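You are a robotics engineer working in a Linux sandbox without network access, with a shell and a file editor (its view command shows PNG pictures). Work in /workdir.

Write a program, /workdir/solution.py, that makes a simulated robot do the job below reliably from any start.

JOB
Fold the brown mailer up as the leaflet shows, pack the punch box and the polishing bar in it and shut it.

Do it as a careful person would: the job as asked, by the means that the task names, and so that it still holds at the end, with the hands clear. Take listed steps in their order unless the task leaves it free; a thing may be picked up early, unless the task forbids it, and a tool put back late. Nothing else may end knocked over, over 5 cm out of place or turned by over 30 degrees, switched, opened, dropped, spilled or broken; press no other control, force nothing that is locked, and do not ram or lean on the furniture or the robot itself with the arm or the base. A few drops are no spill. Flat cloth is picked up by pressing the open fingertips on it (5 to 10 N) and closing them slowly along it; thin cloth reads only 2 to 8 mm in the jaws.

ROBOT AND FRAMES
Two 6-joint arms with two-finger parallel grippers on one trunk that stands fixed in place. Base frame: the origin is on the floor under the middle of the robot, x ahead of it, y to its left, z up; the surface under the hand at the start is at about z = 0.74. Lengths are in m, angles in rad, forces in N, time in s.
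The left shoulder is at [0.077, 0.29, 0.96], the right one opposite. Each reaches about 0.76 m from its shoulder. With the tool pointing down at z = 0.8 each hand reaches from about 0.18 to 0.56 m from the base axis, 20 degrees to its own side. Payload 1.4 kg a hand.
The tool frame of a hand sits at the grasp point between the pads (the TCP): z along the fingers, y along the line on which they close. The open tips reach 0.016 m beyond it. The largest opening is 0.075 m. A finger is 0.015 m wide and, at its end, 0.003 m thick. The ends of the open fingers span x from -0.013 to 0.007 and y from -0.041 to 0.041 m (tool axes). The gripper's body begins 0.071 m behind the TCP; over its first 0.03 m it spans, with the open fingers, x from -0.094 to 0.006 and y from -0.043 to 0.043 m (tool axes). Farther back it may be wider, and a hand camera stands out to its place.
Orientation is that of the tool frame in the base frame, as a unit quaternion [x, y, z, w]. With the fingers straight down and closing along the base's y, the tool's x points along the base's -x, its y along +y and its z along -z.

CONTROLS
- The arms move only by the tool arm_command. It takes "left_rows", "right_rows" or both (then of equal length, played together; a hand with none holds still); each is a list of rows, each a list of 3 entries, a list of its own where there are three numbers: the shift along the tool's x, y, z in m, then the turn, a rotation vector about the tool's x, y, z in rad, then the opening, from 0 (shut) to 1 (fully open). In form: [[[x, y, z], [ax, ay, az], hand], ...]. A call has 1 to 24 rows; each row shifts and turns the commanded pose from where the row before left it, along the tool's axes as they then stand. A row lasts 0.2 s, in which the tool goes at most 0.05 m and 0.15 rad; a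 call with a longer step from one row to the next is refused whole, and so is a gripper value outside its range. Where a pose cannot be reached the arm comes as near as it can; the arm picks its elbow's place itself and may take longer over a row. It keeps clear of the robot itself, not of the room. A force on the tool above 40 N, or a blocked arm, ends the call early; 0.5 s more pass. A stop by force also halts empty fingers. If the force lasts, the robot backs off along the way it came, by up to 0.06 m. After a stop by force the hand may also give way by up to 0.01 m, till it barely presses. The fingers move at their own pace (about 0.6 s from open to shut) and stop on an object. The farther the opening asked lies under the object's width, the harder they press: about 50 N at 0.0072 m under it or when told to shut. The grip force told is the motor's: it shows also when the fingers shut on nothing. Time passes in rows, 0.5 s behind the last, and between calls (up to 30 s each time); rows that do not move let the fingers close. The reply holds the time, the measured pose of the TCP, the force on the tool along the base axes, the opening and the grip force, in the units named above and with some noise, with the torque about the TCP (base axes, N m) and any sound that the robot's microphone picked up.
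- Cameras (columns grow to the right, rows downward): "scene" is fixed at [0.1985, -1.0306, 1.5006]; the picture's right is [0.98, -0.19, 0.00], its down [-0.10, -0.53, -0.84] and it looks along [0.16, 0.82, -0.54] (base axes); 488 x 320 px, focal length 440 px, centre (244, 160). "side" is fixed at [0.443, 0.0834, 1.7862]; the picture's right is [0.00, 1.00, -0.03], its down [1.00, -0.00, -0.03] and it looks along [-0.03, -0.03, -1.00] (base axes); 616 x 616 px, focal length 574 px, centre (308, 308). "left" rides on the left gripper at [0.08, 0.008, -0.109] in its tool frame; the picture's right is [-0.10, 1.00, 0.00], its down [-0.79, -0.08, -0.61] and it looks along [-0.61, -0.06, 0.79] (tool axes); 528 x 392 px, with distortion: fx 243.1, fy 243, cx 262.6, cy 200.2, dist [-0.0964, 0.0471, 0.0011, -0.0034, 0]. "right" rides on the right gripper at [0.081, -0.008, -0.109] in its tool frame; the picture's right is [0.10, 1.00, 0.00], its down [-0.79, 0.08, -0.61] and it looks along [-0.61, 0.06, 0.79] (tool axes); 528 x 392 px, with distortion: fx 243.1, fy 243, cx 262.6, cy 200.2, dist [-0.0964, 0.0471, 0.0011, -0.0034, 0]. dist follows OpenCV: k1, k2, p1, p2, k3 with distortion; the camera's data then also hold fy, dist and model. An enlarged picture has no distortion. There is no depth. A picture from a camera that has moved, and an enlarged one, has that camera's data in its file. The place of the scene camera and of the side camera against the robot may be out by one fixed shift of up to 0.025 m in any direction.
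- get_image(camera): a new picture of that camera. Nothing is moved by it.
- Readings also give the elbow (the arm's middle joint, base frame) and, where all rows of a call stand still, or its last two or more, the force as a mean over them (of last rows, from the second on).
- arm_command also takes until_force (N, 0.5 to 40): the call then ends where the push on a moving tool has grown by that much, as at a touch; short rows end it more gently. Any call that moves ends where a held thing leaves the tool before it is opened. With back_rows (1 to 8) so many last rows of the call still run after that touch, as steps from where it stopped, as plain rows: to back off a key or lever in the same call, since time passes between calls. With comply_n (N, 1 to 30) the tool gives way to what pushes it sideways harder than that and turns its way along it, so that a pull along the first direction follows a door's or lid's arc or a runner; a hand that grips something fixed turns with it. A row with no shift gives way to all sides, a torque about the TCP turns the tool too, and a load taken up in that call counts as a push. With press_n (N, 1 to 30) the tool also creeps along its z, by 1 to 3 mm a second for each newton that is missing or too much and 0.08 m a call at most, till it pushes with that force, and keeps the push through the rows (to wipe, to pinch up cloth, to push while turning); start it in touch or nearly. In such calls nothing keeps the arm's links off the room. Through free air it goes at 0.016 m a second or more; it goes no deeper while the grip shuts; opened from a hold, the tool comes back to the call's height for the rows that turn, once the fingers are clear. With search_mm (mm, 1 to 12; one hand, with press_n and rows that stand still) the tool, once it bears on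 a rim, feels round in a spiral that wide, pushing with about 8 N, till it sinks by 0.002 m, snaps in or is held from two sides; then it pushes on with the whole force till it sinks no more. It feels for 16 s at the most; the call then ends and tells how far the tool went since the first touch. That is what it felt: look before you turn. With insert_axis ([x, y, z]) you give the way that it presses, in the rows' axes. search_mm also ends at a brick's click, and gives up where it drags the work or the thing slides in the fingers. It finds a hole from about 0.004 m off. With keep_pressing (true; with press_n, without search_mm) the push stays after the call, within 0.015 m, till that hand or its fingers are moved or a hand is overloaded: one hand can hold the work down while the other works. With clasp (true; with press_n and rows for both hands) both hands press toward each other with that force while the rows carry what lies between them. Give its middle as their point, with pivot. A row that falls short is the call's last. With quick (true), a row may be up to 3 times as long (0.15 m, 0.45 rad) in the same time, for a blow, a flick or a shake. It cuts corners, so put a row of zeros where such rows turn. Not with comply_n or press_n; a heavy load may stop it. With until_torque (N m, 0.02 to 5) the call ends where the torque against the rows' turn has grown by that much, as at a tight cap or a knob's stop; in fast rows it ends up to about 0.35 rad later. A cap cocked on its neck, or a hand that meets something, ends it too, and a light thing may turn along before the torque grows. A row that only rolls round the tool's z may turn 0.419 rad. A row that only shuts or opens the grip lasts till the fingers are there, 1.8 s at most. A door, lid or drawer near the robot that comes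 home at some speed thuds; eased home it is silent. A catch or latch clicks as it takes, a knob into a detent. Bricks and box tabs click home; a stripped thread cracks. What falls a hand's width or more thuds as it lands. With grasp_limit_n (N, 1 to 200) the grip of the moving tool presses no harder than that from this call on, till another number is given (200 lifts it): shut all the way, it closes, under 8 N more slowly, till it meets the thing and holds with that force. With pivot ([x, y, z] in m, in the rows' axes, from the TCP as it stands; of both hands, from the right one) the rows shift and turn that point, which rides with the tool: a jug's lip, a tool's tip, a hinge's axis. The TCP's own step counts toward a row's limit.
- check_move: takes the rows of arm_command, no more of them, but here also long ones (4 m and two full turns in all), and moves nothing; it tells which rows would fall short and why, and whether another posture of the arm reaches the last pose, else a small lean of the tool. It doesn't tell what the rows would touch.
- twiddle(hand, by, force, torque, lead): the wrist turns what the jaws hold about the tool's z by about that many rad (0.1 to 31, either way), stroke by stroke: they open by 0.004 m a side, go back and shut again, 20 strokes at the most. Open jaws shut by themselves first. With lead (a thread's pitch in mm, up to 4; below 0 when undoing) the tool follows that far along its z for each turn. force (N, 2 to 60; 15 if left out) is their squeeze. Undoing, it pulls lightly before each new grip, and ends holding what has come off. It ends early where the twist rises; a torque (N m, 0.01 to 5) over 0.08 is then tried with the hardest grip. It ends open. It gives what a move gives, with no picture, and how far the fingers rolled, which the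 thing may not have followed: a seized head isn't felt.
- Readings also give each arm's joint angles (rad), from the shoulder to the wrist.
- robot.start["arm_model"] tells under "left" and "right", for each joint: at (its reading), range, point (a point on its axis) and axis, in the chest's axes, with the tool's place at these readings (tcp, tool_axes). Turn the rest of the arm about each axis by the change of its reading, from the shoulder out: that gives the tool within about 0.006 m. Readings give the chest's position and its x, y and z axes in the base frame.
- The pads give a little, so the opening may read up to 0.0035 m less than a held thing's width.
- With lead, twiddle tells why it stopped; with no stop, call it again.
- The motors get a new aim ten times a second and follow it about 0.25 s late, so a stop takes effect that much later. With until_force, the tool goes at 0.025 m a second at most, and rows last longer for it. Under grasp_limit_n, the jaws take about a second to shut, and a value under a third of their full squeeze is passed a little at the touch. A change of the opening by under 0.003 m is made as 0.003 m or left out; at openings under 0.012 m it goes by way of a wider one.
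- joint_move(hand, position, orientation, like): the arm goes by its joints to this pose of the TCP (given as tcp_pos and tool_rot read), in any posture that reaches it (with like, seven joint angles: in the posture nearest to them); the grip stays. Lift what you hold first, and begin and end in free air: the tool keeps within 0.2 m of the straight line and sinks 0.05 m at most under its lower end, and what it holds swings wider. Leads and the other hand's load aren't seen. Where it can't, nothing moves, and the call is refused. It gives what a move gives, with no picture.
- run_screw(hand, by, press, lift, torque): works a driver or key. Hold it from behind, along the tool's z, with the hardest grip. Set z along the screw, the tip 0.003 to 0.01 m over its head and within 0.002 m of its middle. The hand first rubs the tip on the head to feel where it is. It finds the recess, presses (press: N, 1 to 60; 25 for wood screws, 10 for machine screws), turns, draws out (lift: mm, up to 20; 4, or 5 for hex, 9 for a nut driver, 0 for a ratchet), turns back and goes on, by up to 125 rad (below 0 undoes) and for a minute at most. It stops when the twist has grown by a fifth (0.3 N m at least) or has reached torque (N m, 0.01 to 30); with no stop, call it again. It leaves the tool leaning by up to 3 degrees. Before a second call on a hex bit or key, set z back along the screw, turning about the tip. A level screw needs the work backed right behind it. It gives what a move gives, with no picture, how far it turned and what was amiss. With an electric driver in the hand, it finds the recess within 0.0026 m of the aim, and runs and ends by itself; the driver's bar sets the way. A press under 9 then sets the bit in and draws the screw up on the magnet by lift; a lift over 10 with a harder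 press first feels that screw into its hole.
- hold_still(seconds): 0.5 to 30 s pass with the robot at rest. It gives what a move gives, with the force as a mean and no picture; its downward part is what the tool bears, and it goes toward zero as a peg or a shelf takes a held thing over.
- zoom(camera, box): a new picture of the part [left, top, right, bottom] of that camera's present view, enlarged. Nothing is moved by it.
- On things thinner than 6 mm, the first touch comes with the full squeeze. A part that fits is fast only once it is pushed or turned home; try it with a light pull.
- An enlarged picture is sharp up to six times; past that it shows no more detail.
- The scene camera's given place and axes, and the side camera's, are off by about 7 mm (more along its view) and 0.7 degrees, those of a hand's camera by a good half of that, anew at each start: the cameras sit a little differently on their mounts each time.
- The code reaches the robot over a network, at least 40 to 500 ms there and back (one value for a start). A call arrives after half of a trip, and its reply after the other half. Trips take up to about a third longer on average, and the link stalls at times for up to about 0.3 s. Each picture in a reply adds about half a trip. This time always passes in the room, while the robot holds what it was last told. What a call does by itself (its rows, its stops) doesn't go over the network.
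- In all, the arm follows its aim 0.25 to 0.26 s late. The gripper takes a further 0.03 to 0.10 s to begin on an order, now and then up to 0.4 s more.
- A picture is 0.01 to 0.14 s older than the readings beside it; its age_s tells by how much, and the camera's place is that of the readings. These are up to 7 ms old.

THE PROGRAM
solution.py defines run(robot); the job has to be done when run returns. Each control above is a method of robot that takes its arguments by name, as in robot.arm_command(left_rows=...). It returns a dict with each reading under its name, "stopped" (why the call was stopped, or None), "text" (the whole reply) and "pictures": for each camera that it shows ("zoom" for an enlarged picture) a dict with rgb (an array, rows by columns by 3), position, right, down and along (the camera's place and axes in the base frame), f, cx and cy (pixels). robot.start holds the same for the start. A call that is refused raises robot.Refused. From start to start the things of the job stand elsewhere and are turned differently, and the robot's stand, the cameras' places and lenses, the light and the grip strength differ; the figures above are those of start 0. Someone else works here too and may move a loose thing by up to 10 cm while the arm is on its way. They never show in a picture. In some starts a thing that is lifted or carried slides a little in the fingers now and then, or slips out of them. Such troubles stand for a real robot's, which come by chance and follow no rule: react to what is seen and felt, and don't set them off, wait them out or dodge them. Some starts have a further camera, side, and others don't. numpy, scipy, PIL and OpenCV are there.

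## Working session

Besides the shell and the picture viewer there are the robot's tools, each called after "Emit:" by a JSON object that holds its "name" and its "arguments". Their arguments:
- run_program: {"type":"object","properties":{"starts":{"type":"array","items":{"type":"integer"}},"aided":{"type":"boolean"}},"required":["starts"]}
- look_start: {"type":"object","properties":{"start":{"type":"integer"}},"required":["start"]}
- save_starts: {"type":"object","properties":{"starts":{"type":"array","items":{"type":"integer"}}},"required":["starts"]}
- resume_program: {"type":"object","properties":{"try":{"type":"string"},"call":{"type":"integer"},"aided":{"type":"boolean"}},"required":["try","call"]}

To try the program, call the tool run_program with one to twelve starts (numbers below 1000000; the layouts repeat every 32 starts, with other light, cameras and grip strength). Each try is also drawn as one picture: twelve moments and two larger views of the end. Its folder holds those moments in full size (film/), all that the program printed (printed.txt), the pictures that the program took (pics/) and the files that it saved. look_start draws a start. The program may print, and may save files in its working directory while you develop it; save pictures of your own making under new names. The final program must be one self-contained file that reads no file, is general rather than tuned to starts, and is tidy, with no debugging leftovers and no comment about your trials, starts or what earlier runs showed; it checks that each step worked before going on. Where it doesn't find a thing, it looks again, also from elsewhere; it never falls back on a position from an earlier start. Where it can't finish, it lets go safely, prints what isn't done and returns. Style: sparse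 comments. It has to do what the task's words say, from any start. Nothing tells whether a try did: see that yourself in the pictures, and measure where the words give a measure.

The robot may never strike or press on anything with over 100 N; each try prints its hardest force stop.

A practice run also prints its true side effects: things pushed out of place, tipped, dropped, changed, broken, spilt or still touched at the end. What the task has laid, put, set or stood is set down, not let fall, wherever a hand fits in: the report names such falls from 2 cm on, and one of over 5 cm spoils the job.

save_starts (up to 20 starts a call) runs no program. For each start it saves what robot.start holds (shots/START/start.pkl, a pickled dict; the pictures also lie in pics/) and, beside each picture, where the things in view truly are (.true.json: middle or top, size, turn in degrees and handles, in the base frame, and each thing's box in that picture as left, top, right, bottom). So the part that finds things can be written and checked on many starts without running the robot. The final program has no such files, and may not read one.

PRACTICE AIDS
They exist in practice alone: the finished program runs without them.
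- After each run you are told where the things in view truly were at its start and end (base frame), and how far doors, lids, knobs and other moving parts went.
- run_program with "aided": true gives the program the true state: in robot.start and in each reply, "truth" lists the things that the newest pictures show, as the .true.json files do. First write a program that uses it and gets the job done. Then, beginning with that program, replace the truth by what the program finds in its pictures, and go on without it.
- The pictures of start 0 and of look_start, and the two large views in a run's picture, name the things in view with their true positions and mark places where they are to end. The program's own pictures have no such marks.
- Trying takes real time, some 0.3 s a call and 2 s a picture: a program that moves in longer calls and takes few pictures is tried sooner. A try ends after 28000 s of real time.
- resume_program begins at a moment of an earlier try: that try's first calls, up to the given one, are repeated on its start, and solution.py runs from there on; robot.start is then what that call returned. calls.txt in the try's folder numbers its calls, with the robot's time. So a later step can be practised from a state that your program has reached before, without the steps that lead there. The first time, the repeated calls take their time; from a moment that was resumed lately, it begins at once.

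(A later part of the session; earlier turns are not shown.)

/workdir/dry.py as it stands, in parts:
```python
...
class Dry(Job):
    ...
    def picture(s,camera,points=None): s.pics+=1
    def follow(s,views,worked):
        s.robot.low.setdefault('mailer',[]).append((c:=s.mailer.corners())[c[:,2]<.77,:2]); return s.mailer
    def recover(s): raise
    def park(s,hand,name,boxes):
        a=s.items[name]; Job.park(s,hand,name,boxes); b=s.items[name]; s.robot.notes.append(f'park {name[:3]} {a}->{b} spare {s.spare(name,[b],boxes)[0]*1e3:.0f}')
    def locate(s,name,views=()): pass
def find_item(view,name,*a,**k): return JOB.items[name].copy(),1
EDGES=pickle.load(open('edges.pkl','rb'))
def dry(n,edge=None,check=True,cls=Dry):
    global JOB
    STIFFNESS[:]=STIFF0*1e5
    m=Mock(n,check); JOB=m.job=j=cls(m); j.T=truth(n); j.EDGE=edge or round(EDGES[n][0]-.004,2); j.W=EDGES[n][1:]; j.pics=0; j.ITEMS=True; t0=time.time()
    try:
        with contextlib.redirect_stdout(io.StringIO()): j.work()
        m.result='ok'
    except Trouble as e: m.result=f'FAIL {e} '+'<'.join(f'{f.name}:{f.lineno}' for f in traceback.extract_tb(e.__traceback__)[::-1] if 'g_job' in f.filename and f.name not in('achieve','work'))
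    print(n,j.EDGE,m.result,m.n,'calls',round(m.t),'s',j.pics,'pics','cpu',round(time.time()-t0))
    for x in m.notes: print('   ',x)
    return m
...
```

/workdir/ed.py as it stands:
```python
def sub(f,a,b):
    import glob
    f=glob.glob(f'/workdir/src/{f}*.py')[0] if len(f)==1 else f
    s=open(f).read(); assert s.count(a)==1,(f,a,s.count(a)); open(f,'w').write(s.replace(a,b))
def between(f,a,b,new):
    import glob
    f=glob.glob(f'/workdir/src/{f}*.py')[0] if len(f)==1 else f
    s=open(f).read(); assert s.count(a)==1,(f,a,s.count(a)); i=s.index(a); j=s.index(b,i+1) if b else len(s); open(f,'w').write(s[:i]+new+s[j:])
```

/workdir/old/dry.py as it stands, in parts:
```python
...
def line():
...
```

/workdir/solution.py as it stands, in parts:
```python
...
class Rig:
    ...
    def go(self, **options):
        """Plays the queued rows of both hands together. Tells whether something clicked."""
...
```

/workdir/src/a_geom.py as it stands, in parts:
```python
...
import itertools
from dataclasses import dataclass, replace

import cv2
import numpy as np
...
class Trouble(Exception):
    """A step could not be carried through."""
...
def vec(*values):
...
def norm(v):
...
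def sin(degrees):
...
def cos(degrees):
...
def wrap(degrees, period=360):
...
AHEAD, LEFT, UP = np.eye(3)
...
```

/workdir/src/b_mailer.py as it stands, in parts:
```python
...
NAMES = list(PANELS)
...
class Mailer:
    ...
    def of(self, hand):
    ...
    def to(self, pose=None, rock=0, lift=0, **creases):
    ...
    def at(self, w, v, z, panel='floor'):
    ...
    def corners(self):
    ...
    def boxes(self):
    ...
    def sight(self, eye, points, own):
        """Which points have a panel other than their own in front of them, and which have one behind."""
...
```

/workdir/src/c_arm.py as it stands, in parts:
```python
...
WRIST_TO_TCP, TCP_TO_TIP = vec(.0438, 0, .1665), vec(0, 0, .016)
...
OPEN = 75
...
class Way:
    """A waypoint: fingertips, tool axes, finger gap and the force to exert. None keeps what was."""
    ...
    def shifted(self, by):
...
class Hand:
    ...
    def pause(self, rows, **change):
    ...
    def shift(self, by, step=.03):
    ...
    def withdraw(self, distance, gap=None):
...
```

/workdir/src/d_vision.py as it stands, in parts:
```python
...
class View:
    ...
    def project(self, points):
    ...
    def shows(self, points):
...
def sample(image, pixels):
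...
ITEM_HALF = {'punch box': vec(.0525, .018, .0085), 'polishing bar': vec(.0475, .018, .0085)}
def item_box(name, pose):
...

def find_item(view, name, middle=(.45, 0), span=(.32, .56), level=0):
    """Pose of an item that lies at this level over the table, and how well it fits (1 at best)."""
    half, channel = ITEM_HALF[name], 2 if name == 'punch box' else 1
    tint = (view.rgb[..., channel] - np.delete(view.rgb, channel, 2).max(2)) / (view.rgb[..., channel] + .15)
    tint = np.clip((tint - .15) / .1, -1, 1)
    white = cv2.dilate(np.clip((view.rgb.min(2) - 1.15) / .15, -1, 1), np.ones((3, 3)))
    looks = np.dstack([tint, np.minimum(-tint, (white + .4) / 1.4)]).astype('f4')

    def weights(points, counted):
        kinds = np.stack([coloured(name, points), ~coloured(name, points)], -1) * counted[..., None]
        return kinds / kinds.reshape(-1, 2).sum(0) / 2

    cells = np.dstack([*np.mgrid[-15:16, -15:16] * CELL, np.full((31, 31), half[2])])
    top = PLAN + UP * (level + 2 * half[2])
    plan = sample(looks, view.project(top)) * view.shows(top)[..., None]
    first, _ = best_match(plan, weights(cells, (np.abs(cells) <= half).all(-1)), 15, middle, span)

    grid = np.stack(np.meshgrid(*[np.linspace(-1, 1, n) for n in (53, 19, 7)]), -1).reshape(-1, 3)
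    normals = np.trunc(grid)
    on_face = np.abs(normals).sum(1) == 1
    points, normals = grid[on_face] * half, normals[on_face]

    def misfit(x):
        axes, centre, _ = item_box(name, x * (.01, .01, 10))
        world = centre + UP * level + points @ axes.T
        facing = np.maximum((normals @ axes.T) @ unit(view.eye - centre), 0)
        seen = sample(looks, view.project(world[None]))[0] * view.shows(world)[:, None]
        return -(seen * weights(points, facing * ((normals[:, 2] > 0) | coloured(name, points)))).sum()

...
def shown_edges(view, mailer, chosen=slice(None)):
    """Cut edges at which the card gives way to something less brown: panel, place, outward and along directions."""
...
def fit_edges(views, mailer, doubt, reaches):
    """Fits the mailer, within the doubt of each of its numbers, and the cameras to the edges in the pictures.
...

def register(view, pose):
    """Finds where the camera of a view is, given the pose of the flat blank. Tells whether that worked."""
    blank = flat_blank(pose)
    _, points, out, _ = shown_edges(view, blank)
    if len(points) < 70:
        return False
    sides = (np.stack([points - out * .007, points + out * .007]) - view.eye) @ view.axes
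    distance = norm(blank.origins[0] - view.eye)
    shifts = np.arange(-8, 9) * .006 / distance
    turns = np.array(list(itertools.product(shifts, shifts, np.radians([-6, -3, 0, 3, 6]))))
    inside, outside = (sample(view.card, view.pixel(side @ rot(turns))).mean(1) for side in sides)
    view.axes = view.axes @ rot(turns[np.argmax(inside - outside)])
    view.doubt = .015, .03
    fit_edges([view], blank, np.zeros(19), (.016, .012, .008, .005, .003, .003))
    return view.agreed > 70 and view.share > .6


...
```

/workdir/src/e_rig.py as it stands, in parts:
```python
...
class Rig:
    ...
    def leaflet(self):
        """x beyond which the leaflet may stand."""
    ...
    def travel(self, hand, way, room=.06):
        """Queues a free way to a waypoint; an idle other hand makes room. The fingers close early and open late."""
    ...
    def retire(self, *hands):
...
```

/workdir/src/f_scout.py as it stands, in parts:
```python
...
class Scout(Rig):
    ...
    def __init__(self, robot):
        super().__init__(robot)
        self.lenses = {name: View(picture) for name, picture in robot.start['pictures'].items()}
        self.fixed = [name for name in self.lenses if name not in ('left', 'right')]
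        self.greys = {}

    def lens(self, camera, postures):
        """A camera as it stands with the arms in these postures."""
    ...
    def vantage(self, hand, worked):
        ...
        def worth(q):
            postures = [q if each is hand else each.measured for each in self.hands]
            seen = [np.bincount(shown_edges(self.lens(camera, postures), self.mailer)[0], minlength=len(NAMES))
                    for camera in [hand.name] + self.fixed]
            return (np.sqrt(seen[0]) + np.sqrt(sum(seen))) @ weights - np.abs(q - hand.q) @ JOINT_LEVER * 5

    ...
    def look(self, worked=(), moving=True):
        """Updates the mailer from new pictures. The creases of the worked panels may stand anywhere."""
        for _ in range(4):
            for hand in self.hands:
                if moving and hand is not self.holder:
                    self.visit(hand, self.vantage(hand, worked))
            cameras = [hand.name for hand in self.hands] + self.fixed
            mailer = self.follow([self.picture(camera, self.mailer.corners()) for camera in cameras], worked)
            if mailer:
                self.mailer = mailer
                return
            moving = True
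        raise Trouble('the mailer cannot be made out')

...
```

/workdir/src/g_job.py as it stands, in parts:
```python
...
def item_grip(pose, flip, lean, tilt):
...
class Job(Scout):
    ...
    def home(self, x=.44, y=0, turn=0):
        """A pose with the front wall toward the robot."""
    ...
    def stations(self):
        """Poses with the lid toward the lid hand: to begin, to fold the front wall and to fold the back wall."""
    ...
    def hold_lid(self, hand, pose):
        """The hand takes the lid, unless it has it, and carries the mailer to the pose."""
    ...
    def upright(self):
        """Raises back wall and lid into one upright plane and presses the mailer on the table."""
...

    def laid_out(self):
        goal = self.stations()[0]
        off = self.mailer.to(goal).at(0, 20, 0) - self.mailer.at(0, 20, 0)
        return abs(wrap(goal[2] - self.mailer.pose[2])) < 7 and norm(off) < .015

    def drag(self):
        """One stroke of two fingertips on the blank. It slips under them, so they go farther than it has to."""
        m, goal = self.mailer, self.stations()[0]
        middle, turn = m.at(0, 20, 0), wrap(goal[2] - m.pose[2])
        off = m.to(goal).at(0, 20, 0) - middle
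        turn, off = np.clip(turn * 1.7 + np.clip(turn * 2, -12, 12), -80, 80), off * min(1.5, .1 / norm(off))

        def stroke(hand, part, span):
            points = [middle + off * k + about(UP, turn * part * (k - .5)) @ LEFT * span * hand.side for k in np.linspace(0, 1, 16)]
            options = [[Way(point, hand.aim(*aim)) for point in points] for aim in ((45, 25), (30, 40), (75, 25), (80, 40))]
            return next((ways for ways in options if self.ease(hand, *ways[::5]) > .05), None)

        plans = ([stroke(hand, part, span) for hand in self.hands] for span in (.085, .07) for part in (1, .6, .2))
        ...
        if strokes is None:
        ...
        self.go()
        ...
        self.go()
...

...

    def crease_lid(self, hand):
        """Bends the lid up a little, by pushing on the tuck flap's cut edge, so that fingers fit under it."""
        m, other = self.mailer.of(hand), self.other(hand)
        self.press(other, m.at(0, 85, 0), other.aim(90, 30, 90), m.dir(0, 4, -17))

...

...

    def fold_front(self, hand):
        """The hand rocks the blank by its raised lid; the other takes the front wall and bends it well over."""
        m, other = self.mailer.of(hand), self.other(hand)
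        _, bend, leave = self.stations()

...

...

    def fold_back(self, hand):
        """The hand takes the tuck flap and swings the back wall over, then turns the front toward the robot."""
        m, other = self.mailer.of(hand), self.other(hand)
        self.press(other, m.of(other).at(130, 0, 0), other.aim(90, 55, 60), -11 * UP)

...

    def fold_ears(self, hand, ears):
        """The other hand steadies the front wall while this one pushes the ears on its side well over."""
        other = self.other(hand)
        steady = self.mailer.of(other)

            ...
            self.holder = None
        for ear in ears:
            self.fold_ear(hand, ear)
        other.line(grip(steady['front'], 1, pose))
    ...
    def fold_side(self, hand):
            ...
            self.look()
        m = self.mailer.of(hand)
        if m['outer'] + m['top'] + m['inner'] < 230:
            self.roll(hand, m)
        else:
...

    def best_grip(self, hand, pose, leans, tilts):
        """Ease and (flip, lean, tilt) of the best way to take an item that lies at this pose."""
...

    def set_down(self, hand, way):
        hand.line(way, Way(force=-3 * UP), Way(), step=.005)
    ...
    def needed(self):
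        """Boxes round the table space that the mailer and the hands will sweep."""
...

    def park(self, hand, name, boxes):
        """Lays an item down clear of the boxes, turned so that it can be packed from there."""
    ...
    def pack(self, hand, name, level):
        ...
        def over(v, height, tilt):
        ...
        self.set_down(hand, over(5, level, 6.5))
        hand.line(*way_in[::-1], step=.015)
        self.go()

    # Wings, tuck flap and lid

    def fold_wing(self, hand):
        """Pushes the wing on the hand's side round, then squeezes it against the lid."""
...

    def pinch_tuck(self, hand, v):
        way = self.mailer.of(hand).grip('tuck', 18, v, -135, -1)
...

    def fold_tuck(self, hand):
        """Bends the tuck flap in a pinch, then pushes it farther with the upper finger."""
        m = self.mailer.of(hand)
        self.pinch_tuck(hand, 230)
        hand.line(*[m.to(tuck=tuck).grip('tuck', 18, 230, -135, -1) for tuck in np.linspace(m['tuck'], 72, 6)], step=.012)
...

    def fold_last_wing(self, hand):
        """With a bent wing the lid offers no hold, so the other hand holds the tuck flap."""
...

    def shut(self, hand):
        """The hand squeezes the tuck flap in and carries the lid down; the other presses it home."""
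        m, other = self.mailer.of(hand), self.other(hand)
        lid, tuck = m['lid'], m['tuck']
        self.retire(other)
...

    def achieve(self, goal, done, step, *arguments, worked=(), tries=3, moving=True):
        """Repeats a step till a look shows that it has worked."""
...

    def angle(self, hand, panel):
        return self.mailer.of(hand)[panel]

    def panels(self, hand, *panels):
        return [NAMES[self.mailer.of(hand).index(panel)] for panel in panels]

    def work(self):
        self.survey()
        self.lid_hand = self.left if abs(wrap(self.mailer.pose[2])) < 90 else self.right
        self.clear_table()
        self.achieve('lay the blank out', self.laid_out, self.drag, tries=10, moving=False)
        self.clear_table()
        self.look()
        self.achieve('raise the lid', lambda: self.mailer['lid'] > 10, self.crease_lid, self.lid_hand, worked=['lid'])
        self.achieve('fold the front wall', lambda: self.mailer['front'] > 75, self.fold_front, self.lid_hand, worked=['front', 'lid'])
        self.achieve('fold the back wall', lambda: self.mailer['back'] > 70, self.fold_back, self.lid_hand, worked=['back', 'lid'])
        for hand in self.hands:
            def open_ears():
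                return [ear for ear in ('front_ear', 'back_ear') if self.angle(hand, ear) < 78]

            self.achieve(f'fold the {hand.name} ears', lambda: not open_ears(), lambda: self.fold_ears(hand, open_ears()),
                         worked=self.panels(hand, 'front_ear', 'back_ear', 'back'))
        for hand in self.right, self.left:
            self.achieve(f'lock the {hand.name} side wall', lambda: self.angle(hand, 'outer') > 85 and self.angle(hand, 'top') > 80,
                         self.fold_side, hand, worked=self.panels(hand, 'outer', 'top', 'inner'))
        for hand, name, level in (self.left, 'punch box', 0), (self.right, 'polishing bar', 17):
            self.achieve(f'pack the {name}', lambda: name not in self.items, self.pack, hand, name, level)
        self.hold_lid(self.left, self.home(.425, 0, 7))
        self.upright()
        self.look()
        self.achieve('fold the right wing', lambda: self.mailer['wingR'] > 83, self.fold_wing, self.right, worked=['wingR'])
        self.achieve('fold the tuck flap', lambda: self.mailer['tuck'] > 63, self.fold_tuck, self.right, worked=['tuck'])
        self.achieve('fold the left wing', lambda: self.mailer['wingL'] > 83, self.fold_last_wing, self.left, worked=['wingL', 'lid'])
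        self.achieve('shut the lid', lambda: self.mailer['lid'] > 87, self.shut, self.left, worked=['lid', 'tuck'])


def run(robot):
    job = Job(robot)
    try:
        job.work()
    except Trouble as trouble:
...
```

```bash
cd /workdir; python3 - <<'E'
from ed import *
between('g','    def best_grip(self','    def set_down','''    def grips(self, hand, pose, leans, tilts):
        """The ways (flip, lean, tilt) to take an item at this pose, the best first."""
        def worth(option):
            way = item_grip(pose, *option)
            ease = self.ease(hand, way, way.shifted(UP * .07), way.shifted(-.07 * way.axes[:, 2]))
            return ease if ease < .02 else min(ease, .2) + 1 - .008 * abs(option[2] - tilts[0]) - .002 * abs(option[1] - leans[0])

        rated = [(worth(option), option) for option in itertools.product((0, 180), leans, tilts)]
        return [option for value, option in sorted(rated, reverse=True) if value > .02]

    def packing_grips(self, hand, pose):
        return self.grips(hand, pose, (35, 31), np.array([-6, 0, -11]) * hand.side)

    def pick(self, hand, name, option):
        """Looks at an item from just over it, takes it and lifts it. Tells whether it was there."""
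        pose = self.items[name]
        way = item_grip(pose, *option)
        self.travel(hand, Way(way.tip - .07 * way.axes[:, 2], way.axes, OPEN))
        hand.pause(2)
        self.go()
        seen, score = find_item(self.picture(hand.name), name, pose[:2], (.03, .03))
        seen[2] = pose[2] + wrap(seen[2] - pose[2], 180)
        way = item_grip(seen, *option)
        if score > .45 and abs(seen[2] - pose[2]) < 15 and self.ease(hand, way, way.shifted(-.03 * way.axes[:, 2])) > -.01:
            hand.line(Way(way.tip - .03 * way.axes[:, 2], way.axes, 56), way, step=.012)
            hand.pause(5, gap=0)
            self.go(grasp_limit_n=30)
            if 30 < hand.opening < 43:
                axes, middle, half = item_box(name, seen)
                places = middle + np.linspace(-1, 1, 5)[:, None] * axes[:, 0] * (half[0] - .012)
                hand.load = np.c_[(places - way.tip) @ way.axes + TCP_TO_TIP, np.full(5, .02)]
                del self.items[name]
                hand.shift(UP * .03, step=.015)
                self.go()
                return True
            hand.withdraw(.06, 60)
            self.go(grasp_limit_n=200)
        self.retire(hand)
        self.locate(name)
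        return False

''')
between('g','    def park(self','        m = self.mailer.of(hand)\n\n        def over','''    def parking(self, hand, name, boxes, least):
        """A grip, a pose clear of the boxes from which the item can be packed, and the waypoint that lays it there."""
        low, high = (self.edge - .008, .15), (self.leaflet(), self.widths[hand] - .003)
        poses = vec(*itertools.product(np.arange(.225, .7, .015), np.arange(.2, .48, .015), range(-90, 90, 30)))
        extent = np.abs(np.stack([cos(poses[:, 2]), sin(poses[:, 2])], 1))
        extent = extent * ITEM_HALF[name][0] + extent[:, ::-1] * ITEM_HALF[name][1]
        poses = poses[((poses[:, :2] - extent > low) & (poses[:, :2] + extent < high)).all(1)] * (1, hand.side, 1)
        spare = self.spare(name, poses, boxes)
        order = np.argsort(.04 * norm(poses[:, :2] - self.items[name][:2]) - np.minimum(spare, .03))
        options = self.grips(hand, self.items[name], (20, 5, 32, 42), (0, -7, 7, -14, 14))
        for goal in poses[order[spare[order] > least][:200]]:
            if len(self.packing_grips(hand, goal)) > 2:
                for (flip, lean, tilt), turn in itertools.product(options[:12], (0, 180)):
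                    way = item_grip(goal, turn, lean, tilt / 2)
                    if self.ease(hand, way, way.shifted(UP * .05)) > .03:
                        return (flip, lean, tilt), goal, way

    def park(self, hand, name, boxes):
        """Moves an item that is too near the boxes, or that cannot be packed from where it lies."""
        if name not in self.items:
            self.locate(name)
        for _ in range(4):
            pose = self.items[name]
            spare = self.spare(name, [pose], boxes)[0] if self.packing_grips(hand, pose) else -1
            if spare > .008 or not (plan := self.parking(hand, name, boxes, spare + .005)):
                return
            option, goal, way = plan
            if self.pick(hand, name, option):
                self.travel(hand, replace(way, gap=0).shifted(UP * .03))
                hand.line(way.shifted(UP * .01))
                self.set_down(hand, way)
                self.items[name] = goal
                hand.shift(UP * .05)
                self.go()

    def clear_table(self):
        for hand, name in zip(self.hands, ITEM_HALF):
            self.park(hand, name, self.needed())

    def pack(self, hand, name, level):
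        other = self.other(hand)
        self.hold_lid(other, self.home(.42, .04 * other.side, -19 * other.side))
        self.upright()
        self.look()
        for _ in range(4):
            self.park(hand, name, self.mailer.boxes())
            options = self.packing_grips(hand, self.items[name])
            if options and self.pick(hand, name, options[0]):
                break
        else:
            raise Trouble(f'the {name} cannot be taken')
''')
sub('g','''        hand.line(*way_in[::-1], step=.015)
        self.go()
''','''        hand.line(*way_in[::-1], step=.015)
        self.go()

    def packed(self, name):
        return name not in self.items and any(tinted_area(view, name, self.mailer) > 2e-4 for view in self.views)
''')
between('g','    def achieve(',None,'''    def angle(self, hand, panel):
        return self.mailer.of(hand)[panel]

    def stages(self):
        """The job in the leaflet's order: (goal, action, the panels that it moves, the test that it is done)."""
        def ends(hand, *panels):
            return [panel + hand.name[0].upper() for panel in panels]

        yield 'raise the lid', self.crease_lid, ['lid'], lambda: self.mailer['lid'] > 10
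        yield 'fold the front wall', self.fold_front, ['front', 'lid'], lambda: self.mailer['front'] > 75
        yield 'fold the back wall', self.fold_back, ['back', 'lid'], lambda: self.mailer['back'] > 70
        for hand in self.hands:
            yield (f'fold the {hand.name} ears', partial(self.fold_ears, hand), ends(hand, 'front_ear', 'back_ear') + ['back'],
                   lambda hand=hand: not self.open_ears(hand))
        for hand in self.right, self.left:
            yield (f'lock the {hand.name} side wall', partial(self.fold_side, hand), ends(hand, 'outer', 'top', 'inner'),
                   lambda hand=hand: self.angle(hand, 'outer') > 85 and self.angle(hand, 'top') > 80)
        for hand, name, level in (self.left, 'punch box', 0), (self.right, 'polishing bar', 17):
            yield f'pack the {name}', partial(self.pack, hand, name, level), ['floor'], partial(self.packed, name)
        yield 'fold the right wing', self.fold_first_wing, ['wingR'], lambda: self.mailer['wingR'] > 83
        yield 'fold the tuck flap', self.fold_tuck, ['tuck'], lambda: self.mailer['tuck'] > 63
        yield 'fold the left wing', self.fold_last_wing, ['wingL', 'lid'], lambda: self.mailer['wingL'] > 83
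        yield 'shut the lid', self.shut, ['lid', 'tuck'], lambda: self.mailer['lid'] > 87

    def achieve(self, goal, act, worked=None, done=None):
        """Repeats an action till it has run through and, where there is a test, a look shows that it has worked."""
        for _ in range(4):
            try:
                act()
                if not done:
                    return True
            except Trouble as trouble:
                print(f'{goal}: {trouble}')
                self.recover()
            if done:
                self.look(worked)
                if done():
                    return True
        return False

    def work(self):
        stages = [('find the blank and the items', self.survey), *self.stages()]
        try:
            while stages and self.achieve(*stages[0]):
                del stages[0]
        except Trouble as trouble:
            print(trouble)
        if stages:
            print('not done:', ', '.join(stage[0] for stage in stages))
            self.recover()
        self.retire(*self.hands)


def run(robot):
    Job(robot).work()
''')
sub('a',"from dataclasses import dataclass, replace\n","from dataclasses import dataclass, replace\nfrom functools import partial\n")
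between('g','    def laid_out(self):','    def drag(self):','''    def lay_out(self):
        """Turns the blank's lid to the nearer side, with the items out of the way."""
        self.lid_hand = self.left if abs(wrap(self.mailer.pose[2])) < 90 else self.right
        self.clear_table()
        self.look()
        for _ in range(14):
            goal = self.stations()[0]
            if abs(wrap(goal[2] - self.mailer.pose[2])) < 7 and norm(self.mailer.to(goal).at(0, 20, 0) - self.mailer.at(0, 20, 0)) < .015:
                self.clear_table()
                return self.look()
            self.drag()
            self.look(moving=False)
        raise Trouble('the blank does not follow the fingers')

''')
sub('g','''    def crease_lid(self, hand):
        """Bends the lid up a little, by pushing on the tuck flap's cut edge, so that fingers fit under it."""
        m, other = self.mailer.of(hand), self.other(hand)
''','''    def crease_lid(self):
        """Bends the lid up a little, by pushing on the tuck flap's cut edge, so that fingers fit under it."""
        self.lay_out()
        hand, other = self.lid_hand, self.other(self.lid_hand)
        m = self.mailer.of(hand)
''')
sub('g','''    def fold_front(self, hand):
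        """The hand rocks the blank by its raised lid; the other takes the front wall and bends it well over."""
        m, other = self.mailer.of(hand), self.other(hand)
''','''    def fold_front(self):
        """One hand rocks the blank by its raised lid; the other takes the front wall and bends it well over."""
        hand, other = self.lid_hand, self.other(self.lid_hand)
        m = self.mailer.of(hand)
''')
sub('g','''    def fold_back(self, hand):
        """The hand takes the tuck flap and swings the back wall over, then turns the front toward the robot."""
        m, other = self.mailer.of(hand), self.other(hand)
''','''    def fold_back(self):
        """One hand takes the tuck flap and swings the back wall over, then turns the front toward the robot."""
        hand, other = self.lid_hand, self.other(self.lid_hand)
        m = self.mailer.of(hand)
''')
sub('g','''    def fold_ears(self, hand, ears):''','''    def open_ears(self, hand):
        return [ear for ear in ('front_ear', 'back_ear') if self.angle(hand, ear) < 78]

    def fold_ears(self, hand):''')
sub('g',"        for ear in ears:\n","        for ear in self.open_ears(hand):\n")
sub('g','''    def pinch_tuck(self, hand, v):''','''    def offer_lid(self):
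        if self.holder is not self.left or norm(self.held.pose - self.home(.425, 0, 7)):
            self.hold_lid(self.left, self.home(.425, 0, 7))
            self.upright()
            self.look()

    def fold_first_wing(self):
        self.offer_lid()
        self.fold_wing(self.right)

    def pinch_tuck(self, hand, v):''')
sub('g','''    def fold_tuck(self, hand):
        """Bends the tuck flap in a pinch, then pushes it farther with the upper finger."""
        m = self.mailer.of(hand)
''','''    def fold_tuck(self):
        """Bends the tuck flap in a pinch, then pushes it farther with the upper finger."""
        self.offer_lid()
        hand, m = self.right, self.mailer.of(self.right)
''')
sub('g','''    def fold_last_wing(self, hand):''','''    def fold_last_wing(self):''')
sub('g','''        other = self.other(hand)
        self.pinch_tuck(other, 220)''','''        hand, other = self.hands
        self.pinch_tuck(other, 220)''')
sub('g','''    def shut(self, hand):
        """The hand squeezes the tuck flap in and carries the lid down; the other presses it home."""
        m, other = self.mailer.of(hand), self.other(hand)
''','''    def shut(self):
        """One hand squeezes the tuck flap in and carries the lid down; the other presses it home."""
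        hand, other = self.hands
        m = self.mailer.of(hand)
''')
# vision bits
sub('d','''def find_item(view, name, middle=(.45, 0), span=(.32, .56), level=0):
    """Pose of an item that lies at this level over the table, and how well it fits (1 at best)."""
    half, channel = ITEM_HALF[name], 2 if name == 'punch box' else 1
    tint = (view.rgb[..., channel] - np.delete(view.rgb, channel, 2).max(2)) / (view.rgb[..., channel] + .15)
    tint = np.clip((tint - .15) / .1, -1, 1)
''','''def tint_of(view, name):
    channel = 2 if name == 'punch box' else 1
    tint = (view.rgb[..., channel] - np.delete(view.rgb, channel, 2).max(2)) / (view.rgb[..., channel] + .15)
    return np.clip((tint - .15) / .1, -1, 1)


def shown_inside(view, mailer):
    """Those points of a level grid inside the folded mailer that are in view."""
    points = np.array([mailer.at(w, v, 25) for w in range(-60, 61, 6) for v in range(-39, 40, 6)])
    return points[view.shows(points) & ~mailer.sight(view.eye, points, -1)[0]]


def tinted_area(view, name, mailer):
    points = shown_inside(view, mailer)
    return len(points) and (sample(tint_of(view, name), view.project(points[None])) > 0).sum() * .006 ** 2


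def find_item(view, name, middle=(.45, 0), span=(.32, .56)):
    """Pose of an item on the table, and how well it fits (1 at best)."""
    half, tint = ITEM_HALF[name], tint_of(view, name)
''')
sub('d',"UP * (level + 2 * half[2])","UP * 2 * half[2]")
sub('d',"centre + UP * level + points","centre + points")
sub('d','''def register(view''','''def track(views, mailer, worked):
    return fit_edges(views, mailer, np.r_[.004, .004, 2, [5] * 16], (.012, .008, .005, .003, .003))[0]


def register(view''')
sub('f',"        self.greys = {}\n","        self.greys, self.views = {}, []\n")
sub('f','''            seen = [np.bincount(shown_edges(self.lens(camera, postures), self.mailer)[0], minlength=len(NAMES))
                    for camera in [hand.name] + self.fixed]
''','''            lenses = [self.lens(camera, postures) for camera in [hand.name] + self.fixed]
            seen = [np.bincount(shown_edges(lens, self.mailer)[0], minlength=len(NAMES)) for lens in lenses]
            if 'floor' in worked:
                seen[0][0] = len(shown_inside(lenses[0], self.mailer))
''')
sub('f','''            mailer = self.follow([self.picture(camera, self.mailer.corners()) for camera in cameras], worked)
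            if mailer:
''','''            self.views = [self.picture(camera, self.mailer.corners()) for camera in cameras]
            if mailer := track(self.views, self.mailer, worked):
''')
between('f','\n    def follow(',None,'\n\n')
between('dry.py','    def follow(s','def find_item','''    def recover(s): raise
    def locate(s,name,views=()): pass
    def packed(s,name): return name not in s.items
    def achieve(s,*a):
        try: return Job.achieve(s,*a)
        except Trouble as e: s.failed=e; raise RuntimeError
    def parking(s,hand,name,boxes,least):
        p=Job.parking(s,hand,name,boxes,least); s.robot.notes.append(f'park {name[:3]} {least*1e3-5:.0f}->'+(f'{p[1]} {s.spare(name,[p[1]],boxes)[0]*1e3:.0f}' if p else 'NONE')); return p
def track(views,mailer,worked): return mailer
''')
sub('dry.py',"    except Trouble as e: m.result","    except RuntimeError: e=j.failed; m.result")
E
(Q=1 python3 dry.py 2 11 12 3 > a.txt 2>&1 &  Q=1 python3 dry.py 19 20 25 24 > b.txt 2>&1; wait); cat a.txt b.txt | sed 's/  */ /g' | awk '/^[0-9]/{printf "\n"} {printf "%s", $0}'
```

```text
2 0.25 ok 214 calls 639 s 100 pics cpu 11 park pun -20->[ 0.28 0.26 -60. ] 12 park pun -1->[ 0.27 0.25 -90. ] 7 park pun 7->NONE
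11 0.35 ok 204 calls 628 s 99 pics cpu 9 park pun -20->[ 0.67 0.28 30. ] 31
12 0.35 ok 217 calls 657 s 104 pics cpu 11 park pun -5->[0.52 0.37 0. ] 35 park pol -17->[ 0.67 -0.28 0. ] 33
3 0.4 ok 214 calls 648 s 100 pics cpu 10 park pun -20->[ 0.64 0.35 -30. ] 34 park pol -20->[ 0.63 -0.37 0. ] 35
19 0.3 ok 199 calls 611 s 98 pics cpu 10 park pun -1->NONE park pun -1->NONE
20 0.25 ok 212 calls 642 s 103 pics cpu 9 park pun -20->[ 0.28 0.26 -60. ] 12
25 0.3 ok 215 calls 648 s 100 pics cpu 11 park pun -20->[ 0.64 0.26 60. ] 13 park pol -20->[ 0.43 -0.44 30. ] 33
24 0.3 ok 215 calls 651 s 100 pics cpu 10 park pun -1000->[ 0.63 0.35 -30. ] 36 park pol -14->[ 0.4 -0.34 -30. ] 31
```

```bash
cd /workdir; ls; wc -l src/*; cat src/a_geom.py src/b_mailer.py
```

```text
a.txt
b.txt
cal.pkl
col.pkl
col2.pkl
dev
dry.py
ed.py
edges.pkl
geo.py
last.sh
lay.py
mk.sh
mont.py
off.py
old
ortho.py
pics
resume.pkl
runs
shots
solution.py
src
start0
summ.py
t.py
t2.py
t3.py
t5.py
  101 src/a_geom.py
  146 src/b_mailer.py
  204 src/c_arm.py
  324 src/d_vision.py
  177 src/e_rig.py
  173 src/f_scout.py
  712 src/g_job.py
 1837 total
"""Folds the brown mailer up, packs the punch box and the polishing bar in it and shuts it.

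Base-frame lengths are in m. Places on the mailer and finger gaps are in mm, creases and yaws in degrees.
"""
import itertools
from dataclasses import dataclass, replace
from functools import partial

import cv2
import numpy as np
from scipy.optimize import least_squares, minimize
from scipy.sparse.csgraph import dijkstra
from scipy.spatial.distance import cdist
from scipy.spatial.transform import Rotation


class Trouble(Exception):
    """A step could not be carried through."""


# ---------------------------------------------------------------- geometry

def vec(*values):
    return np.array(values, float)


def norm(v):
    return np.linalg.norm(v, axis=-1)


def unit(v):
    return v / np.maximum(norm(v), 1e-12)[..., None]


def sin(degrees):
    return np.sin(np.radians(degrees))


def cos(degrees):
    return np.cos(np.radians(degrees))


def wrap(degrees, period=360):
    return (degrees + period / 2) % period - period / 2


def rot(vector):
    return Rotation.from_rotvec(vector).as_matrix()


def rotvec(matrix):
    return Rotation.from_matrix(matrix).as_rotvec()


def about(axis, degrees):
    return rot(axis * np.radians(degrees))


def axes_of(x, z):
    return np.stack([x, np.cross(z, x), z], -1)


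AHEAD, LEFT, UP = np.eye(3)
ZERO = np.zeros(3)
DOWN = np.diag([-1., 1., -1.])
TABLE = .74


def box_distance(points, boxes):
    """Signed distance from each point to the nearest of the boxes (axes, middle, half size)."""
    axes, middle, half = (np.array(part) for part in zip(*boxes))
    local = points.reshape(-1, 3) @ axes - middle[:, None] @ axes
    out = np.abs(local) - half[:, None]
    return (norm(np.maximum(out, 0)) + np.minimum(out.max(-1), 0)).min(0).reshape(points.shape[:-1])


def upright_box(low, high):
    return np.eye(3), (vec(*low) + high) / 2, (vec(*high) - low) / 2


def in_polygon(outline, points):
    a, b = outline[:, None], np.roll(outline, -1, 0)[:, None]
    rise = b[..., 1] - a[..., 1]
    cut = a[..., 0] + (points[:, 1] - a[..., 1]) * (b[..., 0] - a[..., 0]) / np.where(rise == 0, 1, rise)
    return (((a[..., 1] > points[:, 1]) != (b[..., 1] > points[:, 1])) & (points[:, 0] < cut)).sum(0) % 2 == 1


def apart(balls, others):
    """Distance from each ball (x, y, z, radius) to the nearest of the others."""
    gaps = cdist(balls[..., :3].reshape(-1, 3), others[:, :3]) - others[:, 3]
    return gaps.min(1).reshape(balls.shape[:-1]) - balls[..., 3]


def shaded(eye, points, balls):
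    """Which points are hidden from the eye by the balls."""
    ray, to = unit(points - eye), balls[:, :3] - eye
    along = ray @ to.T
    hit = (to * to).sum(1) - along ** 2 < balls[:, 3] ** 2
    return (hit & (along > 0) & (along - balls[:, 3] < norm(points - eye)[:, None])).any(1)


# ---------------------------------------------------------------- the mailer

def cut_blank():
    """name: (parent, hinge point, hinge axis, outline) for each panel of the flat blank."""
    def both(half):
        return half + [(-u, v) for u, v in half[::-1]]

    ear = [(75, 50), (114, 50), (117.5, 53.5), (117.5, 87.7), (93.5, 102.5), (75, 103.5)]
    panels = {
        'floor': (None, (0, 0), (0, 0), both([(78, -47.5), (78, 47.5)])),
        'front': ('floor', (0, -47.5), (-1, 0),
                  both([(5.5, -96.8), (9.5, -100.8), (11, -106.3), (75, -106.3), (75, -47.5)])),
        'back': ('floor', (0, 47.5), (1, 0), both([(75, 47.5), (75, 106.5)])),
        'lid': ('back', (0, 106.5), (1, 0), both([(67, 106.5), (67, 198)])),
        'tuck': ('lid', (0, 198), (1, 0), both([(62, 198), (62, 229.5), (59.3, 239.5), (52, 246.8), (42, 249.5)]))}
    for end, sign in (('R', 1), ('L', -1)):
        for name, parent, hinge, outline in (
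                ('front_ear', 'front', 75, [(u, -v) for u, v in ear]),
                ('back_ear', 'back', 75, ear),
                ('outer', 'floor', 78, [(78, -48.6), (137.3, -48.6), (137.3, 48.6), (78, 48.6)]),
                ('top', 'outer' + end, 137.3, [(137.3, -44.3), (144.2, -44.3), (144.2, 44.3), (137.3, 44.3)]),
                ('inner', 'top' + end, 144.2, [(144.2, -44.3), (200.7, -41.5), (200.7, 41.5), (144.2, 44.3)]),
                ('wing', 'lid', 67, [(67, 107.5), (84.5, 112), (101, 125), (116.3, 146.5), (116.3, 172.5), (67, 190)])):
            panels[name + end] = (parent, (sign * hinge, 0), (0, -sign), [(sign * u, v) for u, v in outline])
    for name, (parent, point, axis, outline) in panels.items():
        outline = vec(*outline) / 1e3
        if cv2.contourArea(outline.astype('f4'), True) < 0:
            outline = outline[::-1]
        panels[name] = (parent, vec(*point, 0) / 1e3, vec(*axis, 0), outline)
    return panels


PANELS = cut_blank()
NAMES = list(PANELS)
PARENT = [NAMES.index(panel[0] or 'floor') for panel in PANELS.values()]
HINGE_POINT, HINGE_AXIS = (np.array([panel[k] for panel in PANELS.values()]) for k in (1, 2))
OUTLINE = [panel[3] for panel in PANELS.values()]
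HALF_CARD = .0015


def carried_panels():
    """carried[i, j] tells whether panel j moves with the hinge of panel i."""
    carried = np.eye(len(NAMES), dtype=bool)
    for j in range(1, len(NAMES)):
        carried[:, j] |= carried[:, PARENT[j]]
    return carried


def cut_edges(step=.005):
    """Panel, place and outward normal of points along the blank's cut edges."""
    rows = []
    for i, outline in enumerate(OUTLINE):
        for a, b in zip(outline, np.roll(outline, -1, 0)):
            count, along = max(1, round(norm(b - a) / step)), unit(b - a)
            points = a + (b - a) * ((np.arange(count) + .5) / count)[:, None]
            out = vec(along[1], -along[0])
            joined = np.any([in_polygon(other, points + out * .0004) for other in OUTLINE], 0)
            tab = (np.abs(points[:, 0]) > .2) & (np.abs(points[:, 1]) < .012)
            rows += [(i, *point, 0, *out, 0) for point in points[~joined & ~tab]]
    rows = np.array(rows)
    return rows[:, 0].astype(int), rows[:, 1:4], rows[:, 4:]


CARRIED = carried_panels()
EDGE_PANEL, EDGE_POINT, EDGE_OUT = cut_edges()


class Mailer:
    """The floor's place (x, y, yaw) and the 16 creases (0 flat, 90 folded), as a hand of one side sees them.

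    Places on it are given in the flat blank: w toward that side, v toward the lid, z to the inside.
    """

    def __init__(self, state, side=-1, rock=0, lift=0):
        self.state, self.side = np.array(state, float), side
        self.pose = self.state[:3]
        turns = rot(HINGE_AXIS * np.radians(np.r_[0, self.state[3:]])[:, None])
        flat = about(UP, self.pose[2])
        axes = [about(flat[:, 0], rock) @ flat]
        keel = vec(0, -.0475 * np.sign(rock), 0)
        origins = [vec(*self.pose[:2], TABLE + HALF_CARD + lift / 1e3) + (flat - axes[0]) @ keel]
        for i in range(1, len(NAMES)):
            parent = PARENT[i]
            axes.append(axes[parent] @ turns[i])
            origins.append(origins[parent] + (axes[parent] - axes[i]) @ HINGE_POINT[i])
        self.axes, self.origins = np.array(axes), np.array(origins)

    def index(self, panel):
        return NAMES.index(panel if panel in PANELS else panel + ('L' if self.side > 0 else 'R'))

    def __getitem__(self, panel):
        return self.state[2 + self.index(panel)]

    def of(self, hand):
        return Mailer(self.state, hand.side)

    def to(self, pose=None, rock=0, lift=0, **creases):
        state = self.state.copy()
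        state[:3] = self.pose if pose is None else pose
        for panel, angle in creases.items():
            state[2 + self.index(panel)] = angle
        return Mailer(state, self.side, rock, lift)

    def toward(self, pose, part):
        step = vec(*pose) - self.pose
        return self.pose + vec(*step[:2], wrap(step[2])) * part

    def dir(self, w, v, z, panel='floor'):
        return self.axes[self.index(panel)] @ vec(-self.side * w, v, z)

    def at(self, w, v, z, panel='floor'):
        return self.origins[self.index(panel)] + self.dir(w, v, z, panel) / 1e3

    def grip(self, panel, w, v, heading, camera, force=None):
        """A pinch on a panel: the fingers point along the heading in its plane, the camera to either side."""
        z = self.dir(cos(heading), sin(heading), 0, panel)
        x = self.dir(sin(heading), -cos(heading), 0, panel) * camera
        return Way(self.at(w, v, 0, panel), axes_of(x, z), force=force)

    def corners(self):
        return np.vstack([origin + outline @ axes[:, :2].T
                          for axes, origin, outline in zip(self.axes, self.origins, OUTLINE)])

    def boxes(self):
        return [(axes, origin + axes[:, :2] @ (outline.max(0) + outline.min(0)) / 2,
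                 vec(*np.ptp(outline, axis=0) / 2, HALF_CARD))
                for axes, origin, outline in zip(self.axes, self.origins, OUTLINE)]

    def sight(self, eye, points, own):
        """Which points have a panel other than their own in front of them, and which have one behind."""
        covered, backed = np.zeros((2, len(points)), bool)
        length = norm(points - eye)
        for i, outline in enumerate(OUTLINE):
            start, ray = (eye - self.origins[i]) @ self.axes[i], (points - eye) @ self.axes[i]
            part = (np.sign(start[2]) * HALF_CARD - start[2]) / np.where(ray[:, 2] == 0, 1e-9, ray[:, 2])
            hit = (part > 0) & (own != i) & in_polygon(outline, start[:2] + part[:, None] * ray[:, :2])
            nearer = (1 - part) * length > .002
            covered |= hit & nearer
            backed |= hit & ~nearer
        return covered, backed


def flat_blank(pose):
    return Mailer([*pose] + [0] * 16)
```

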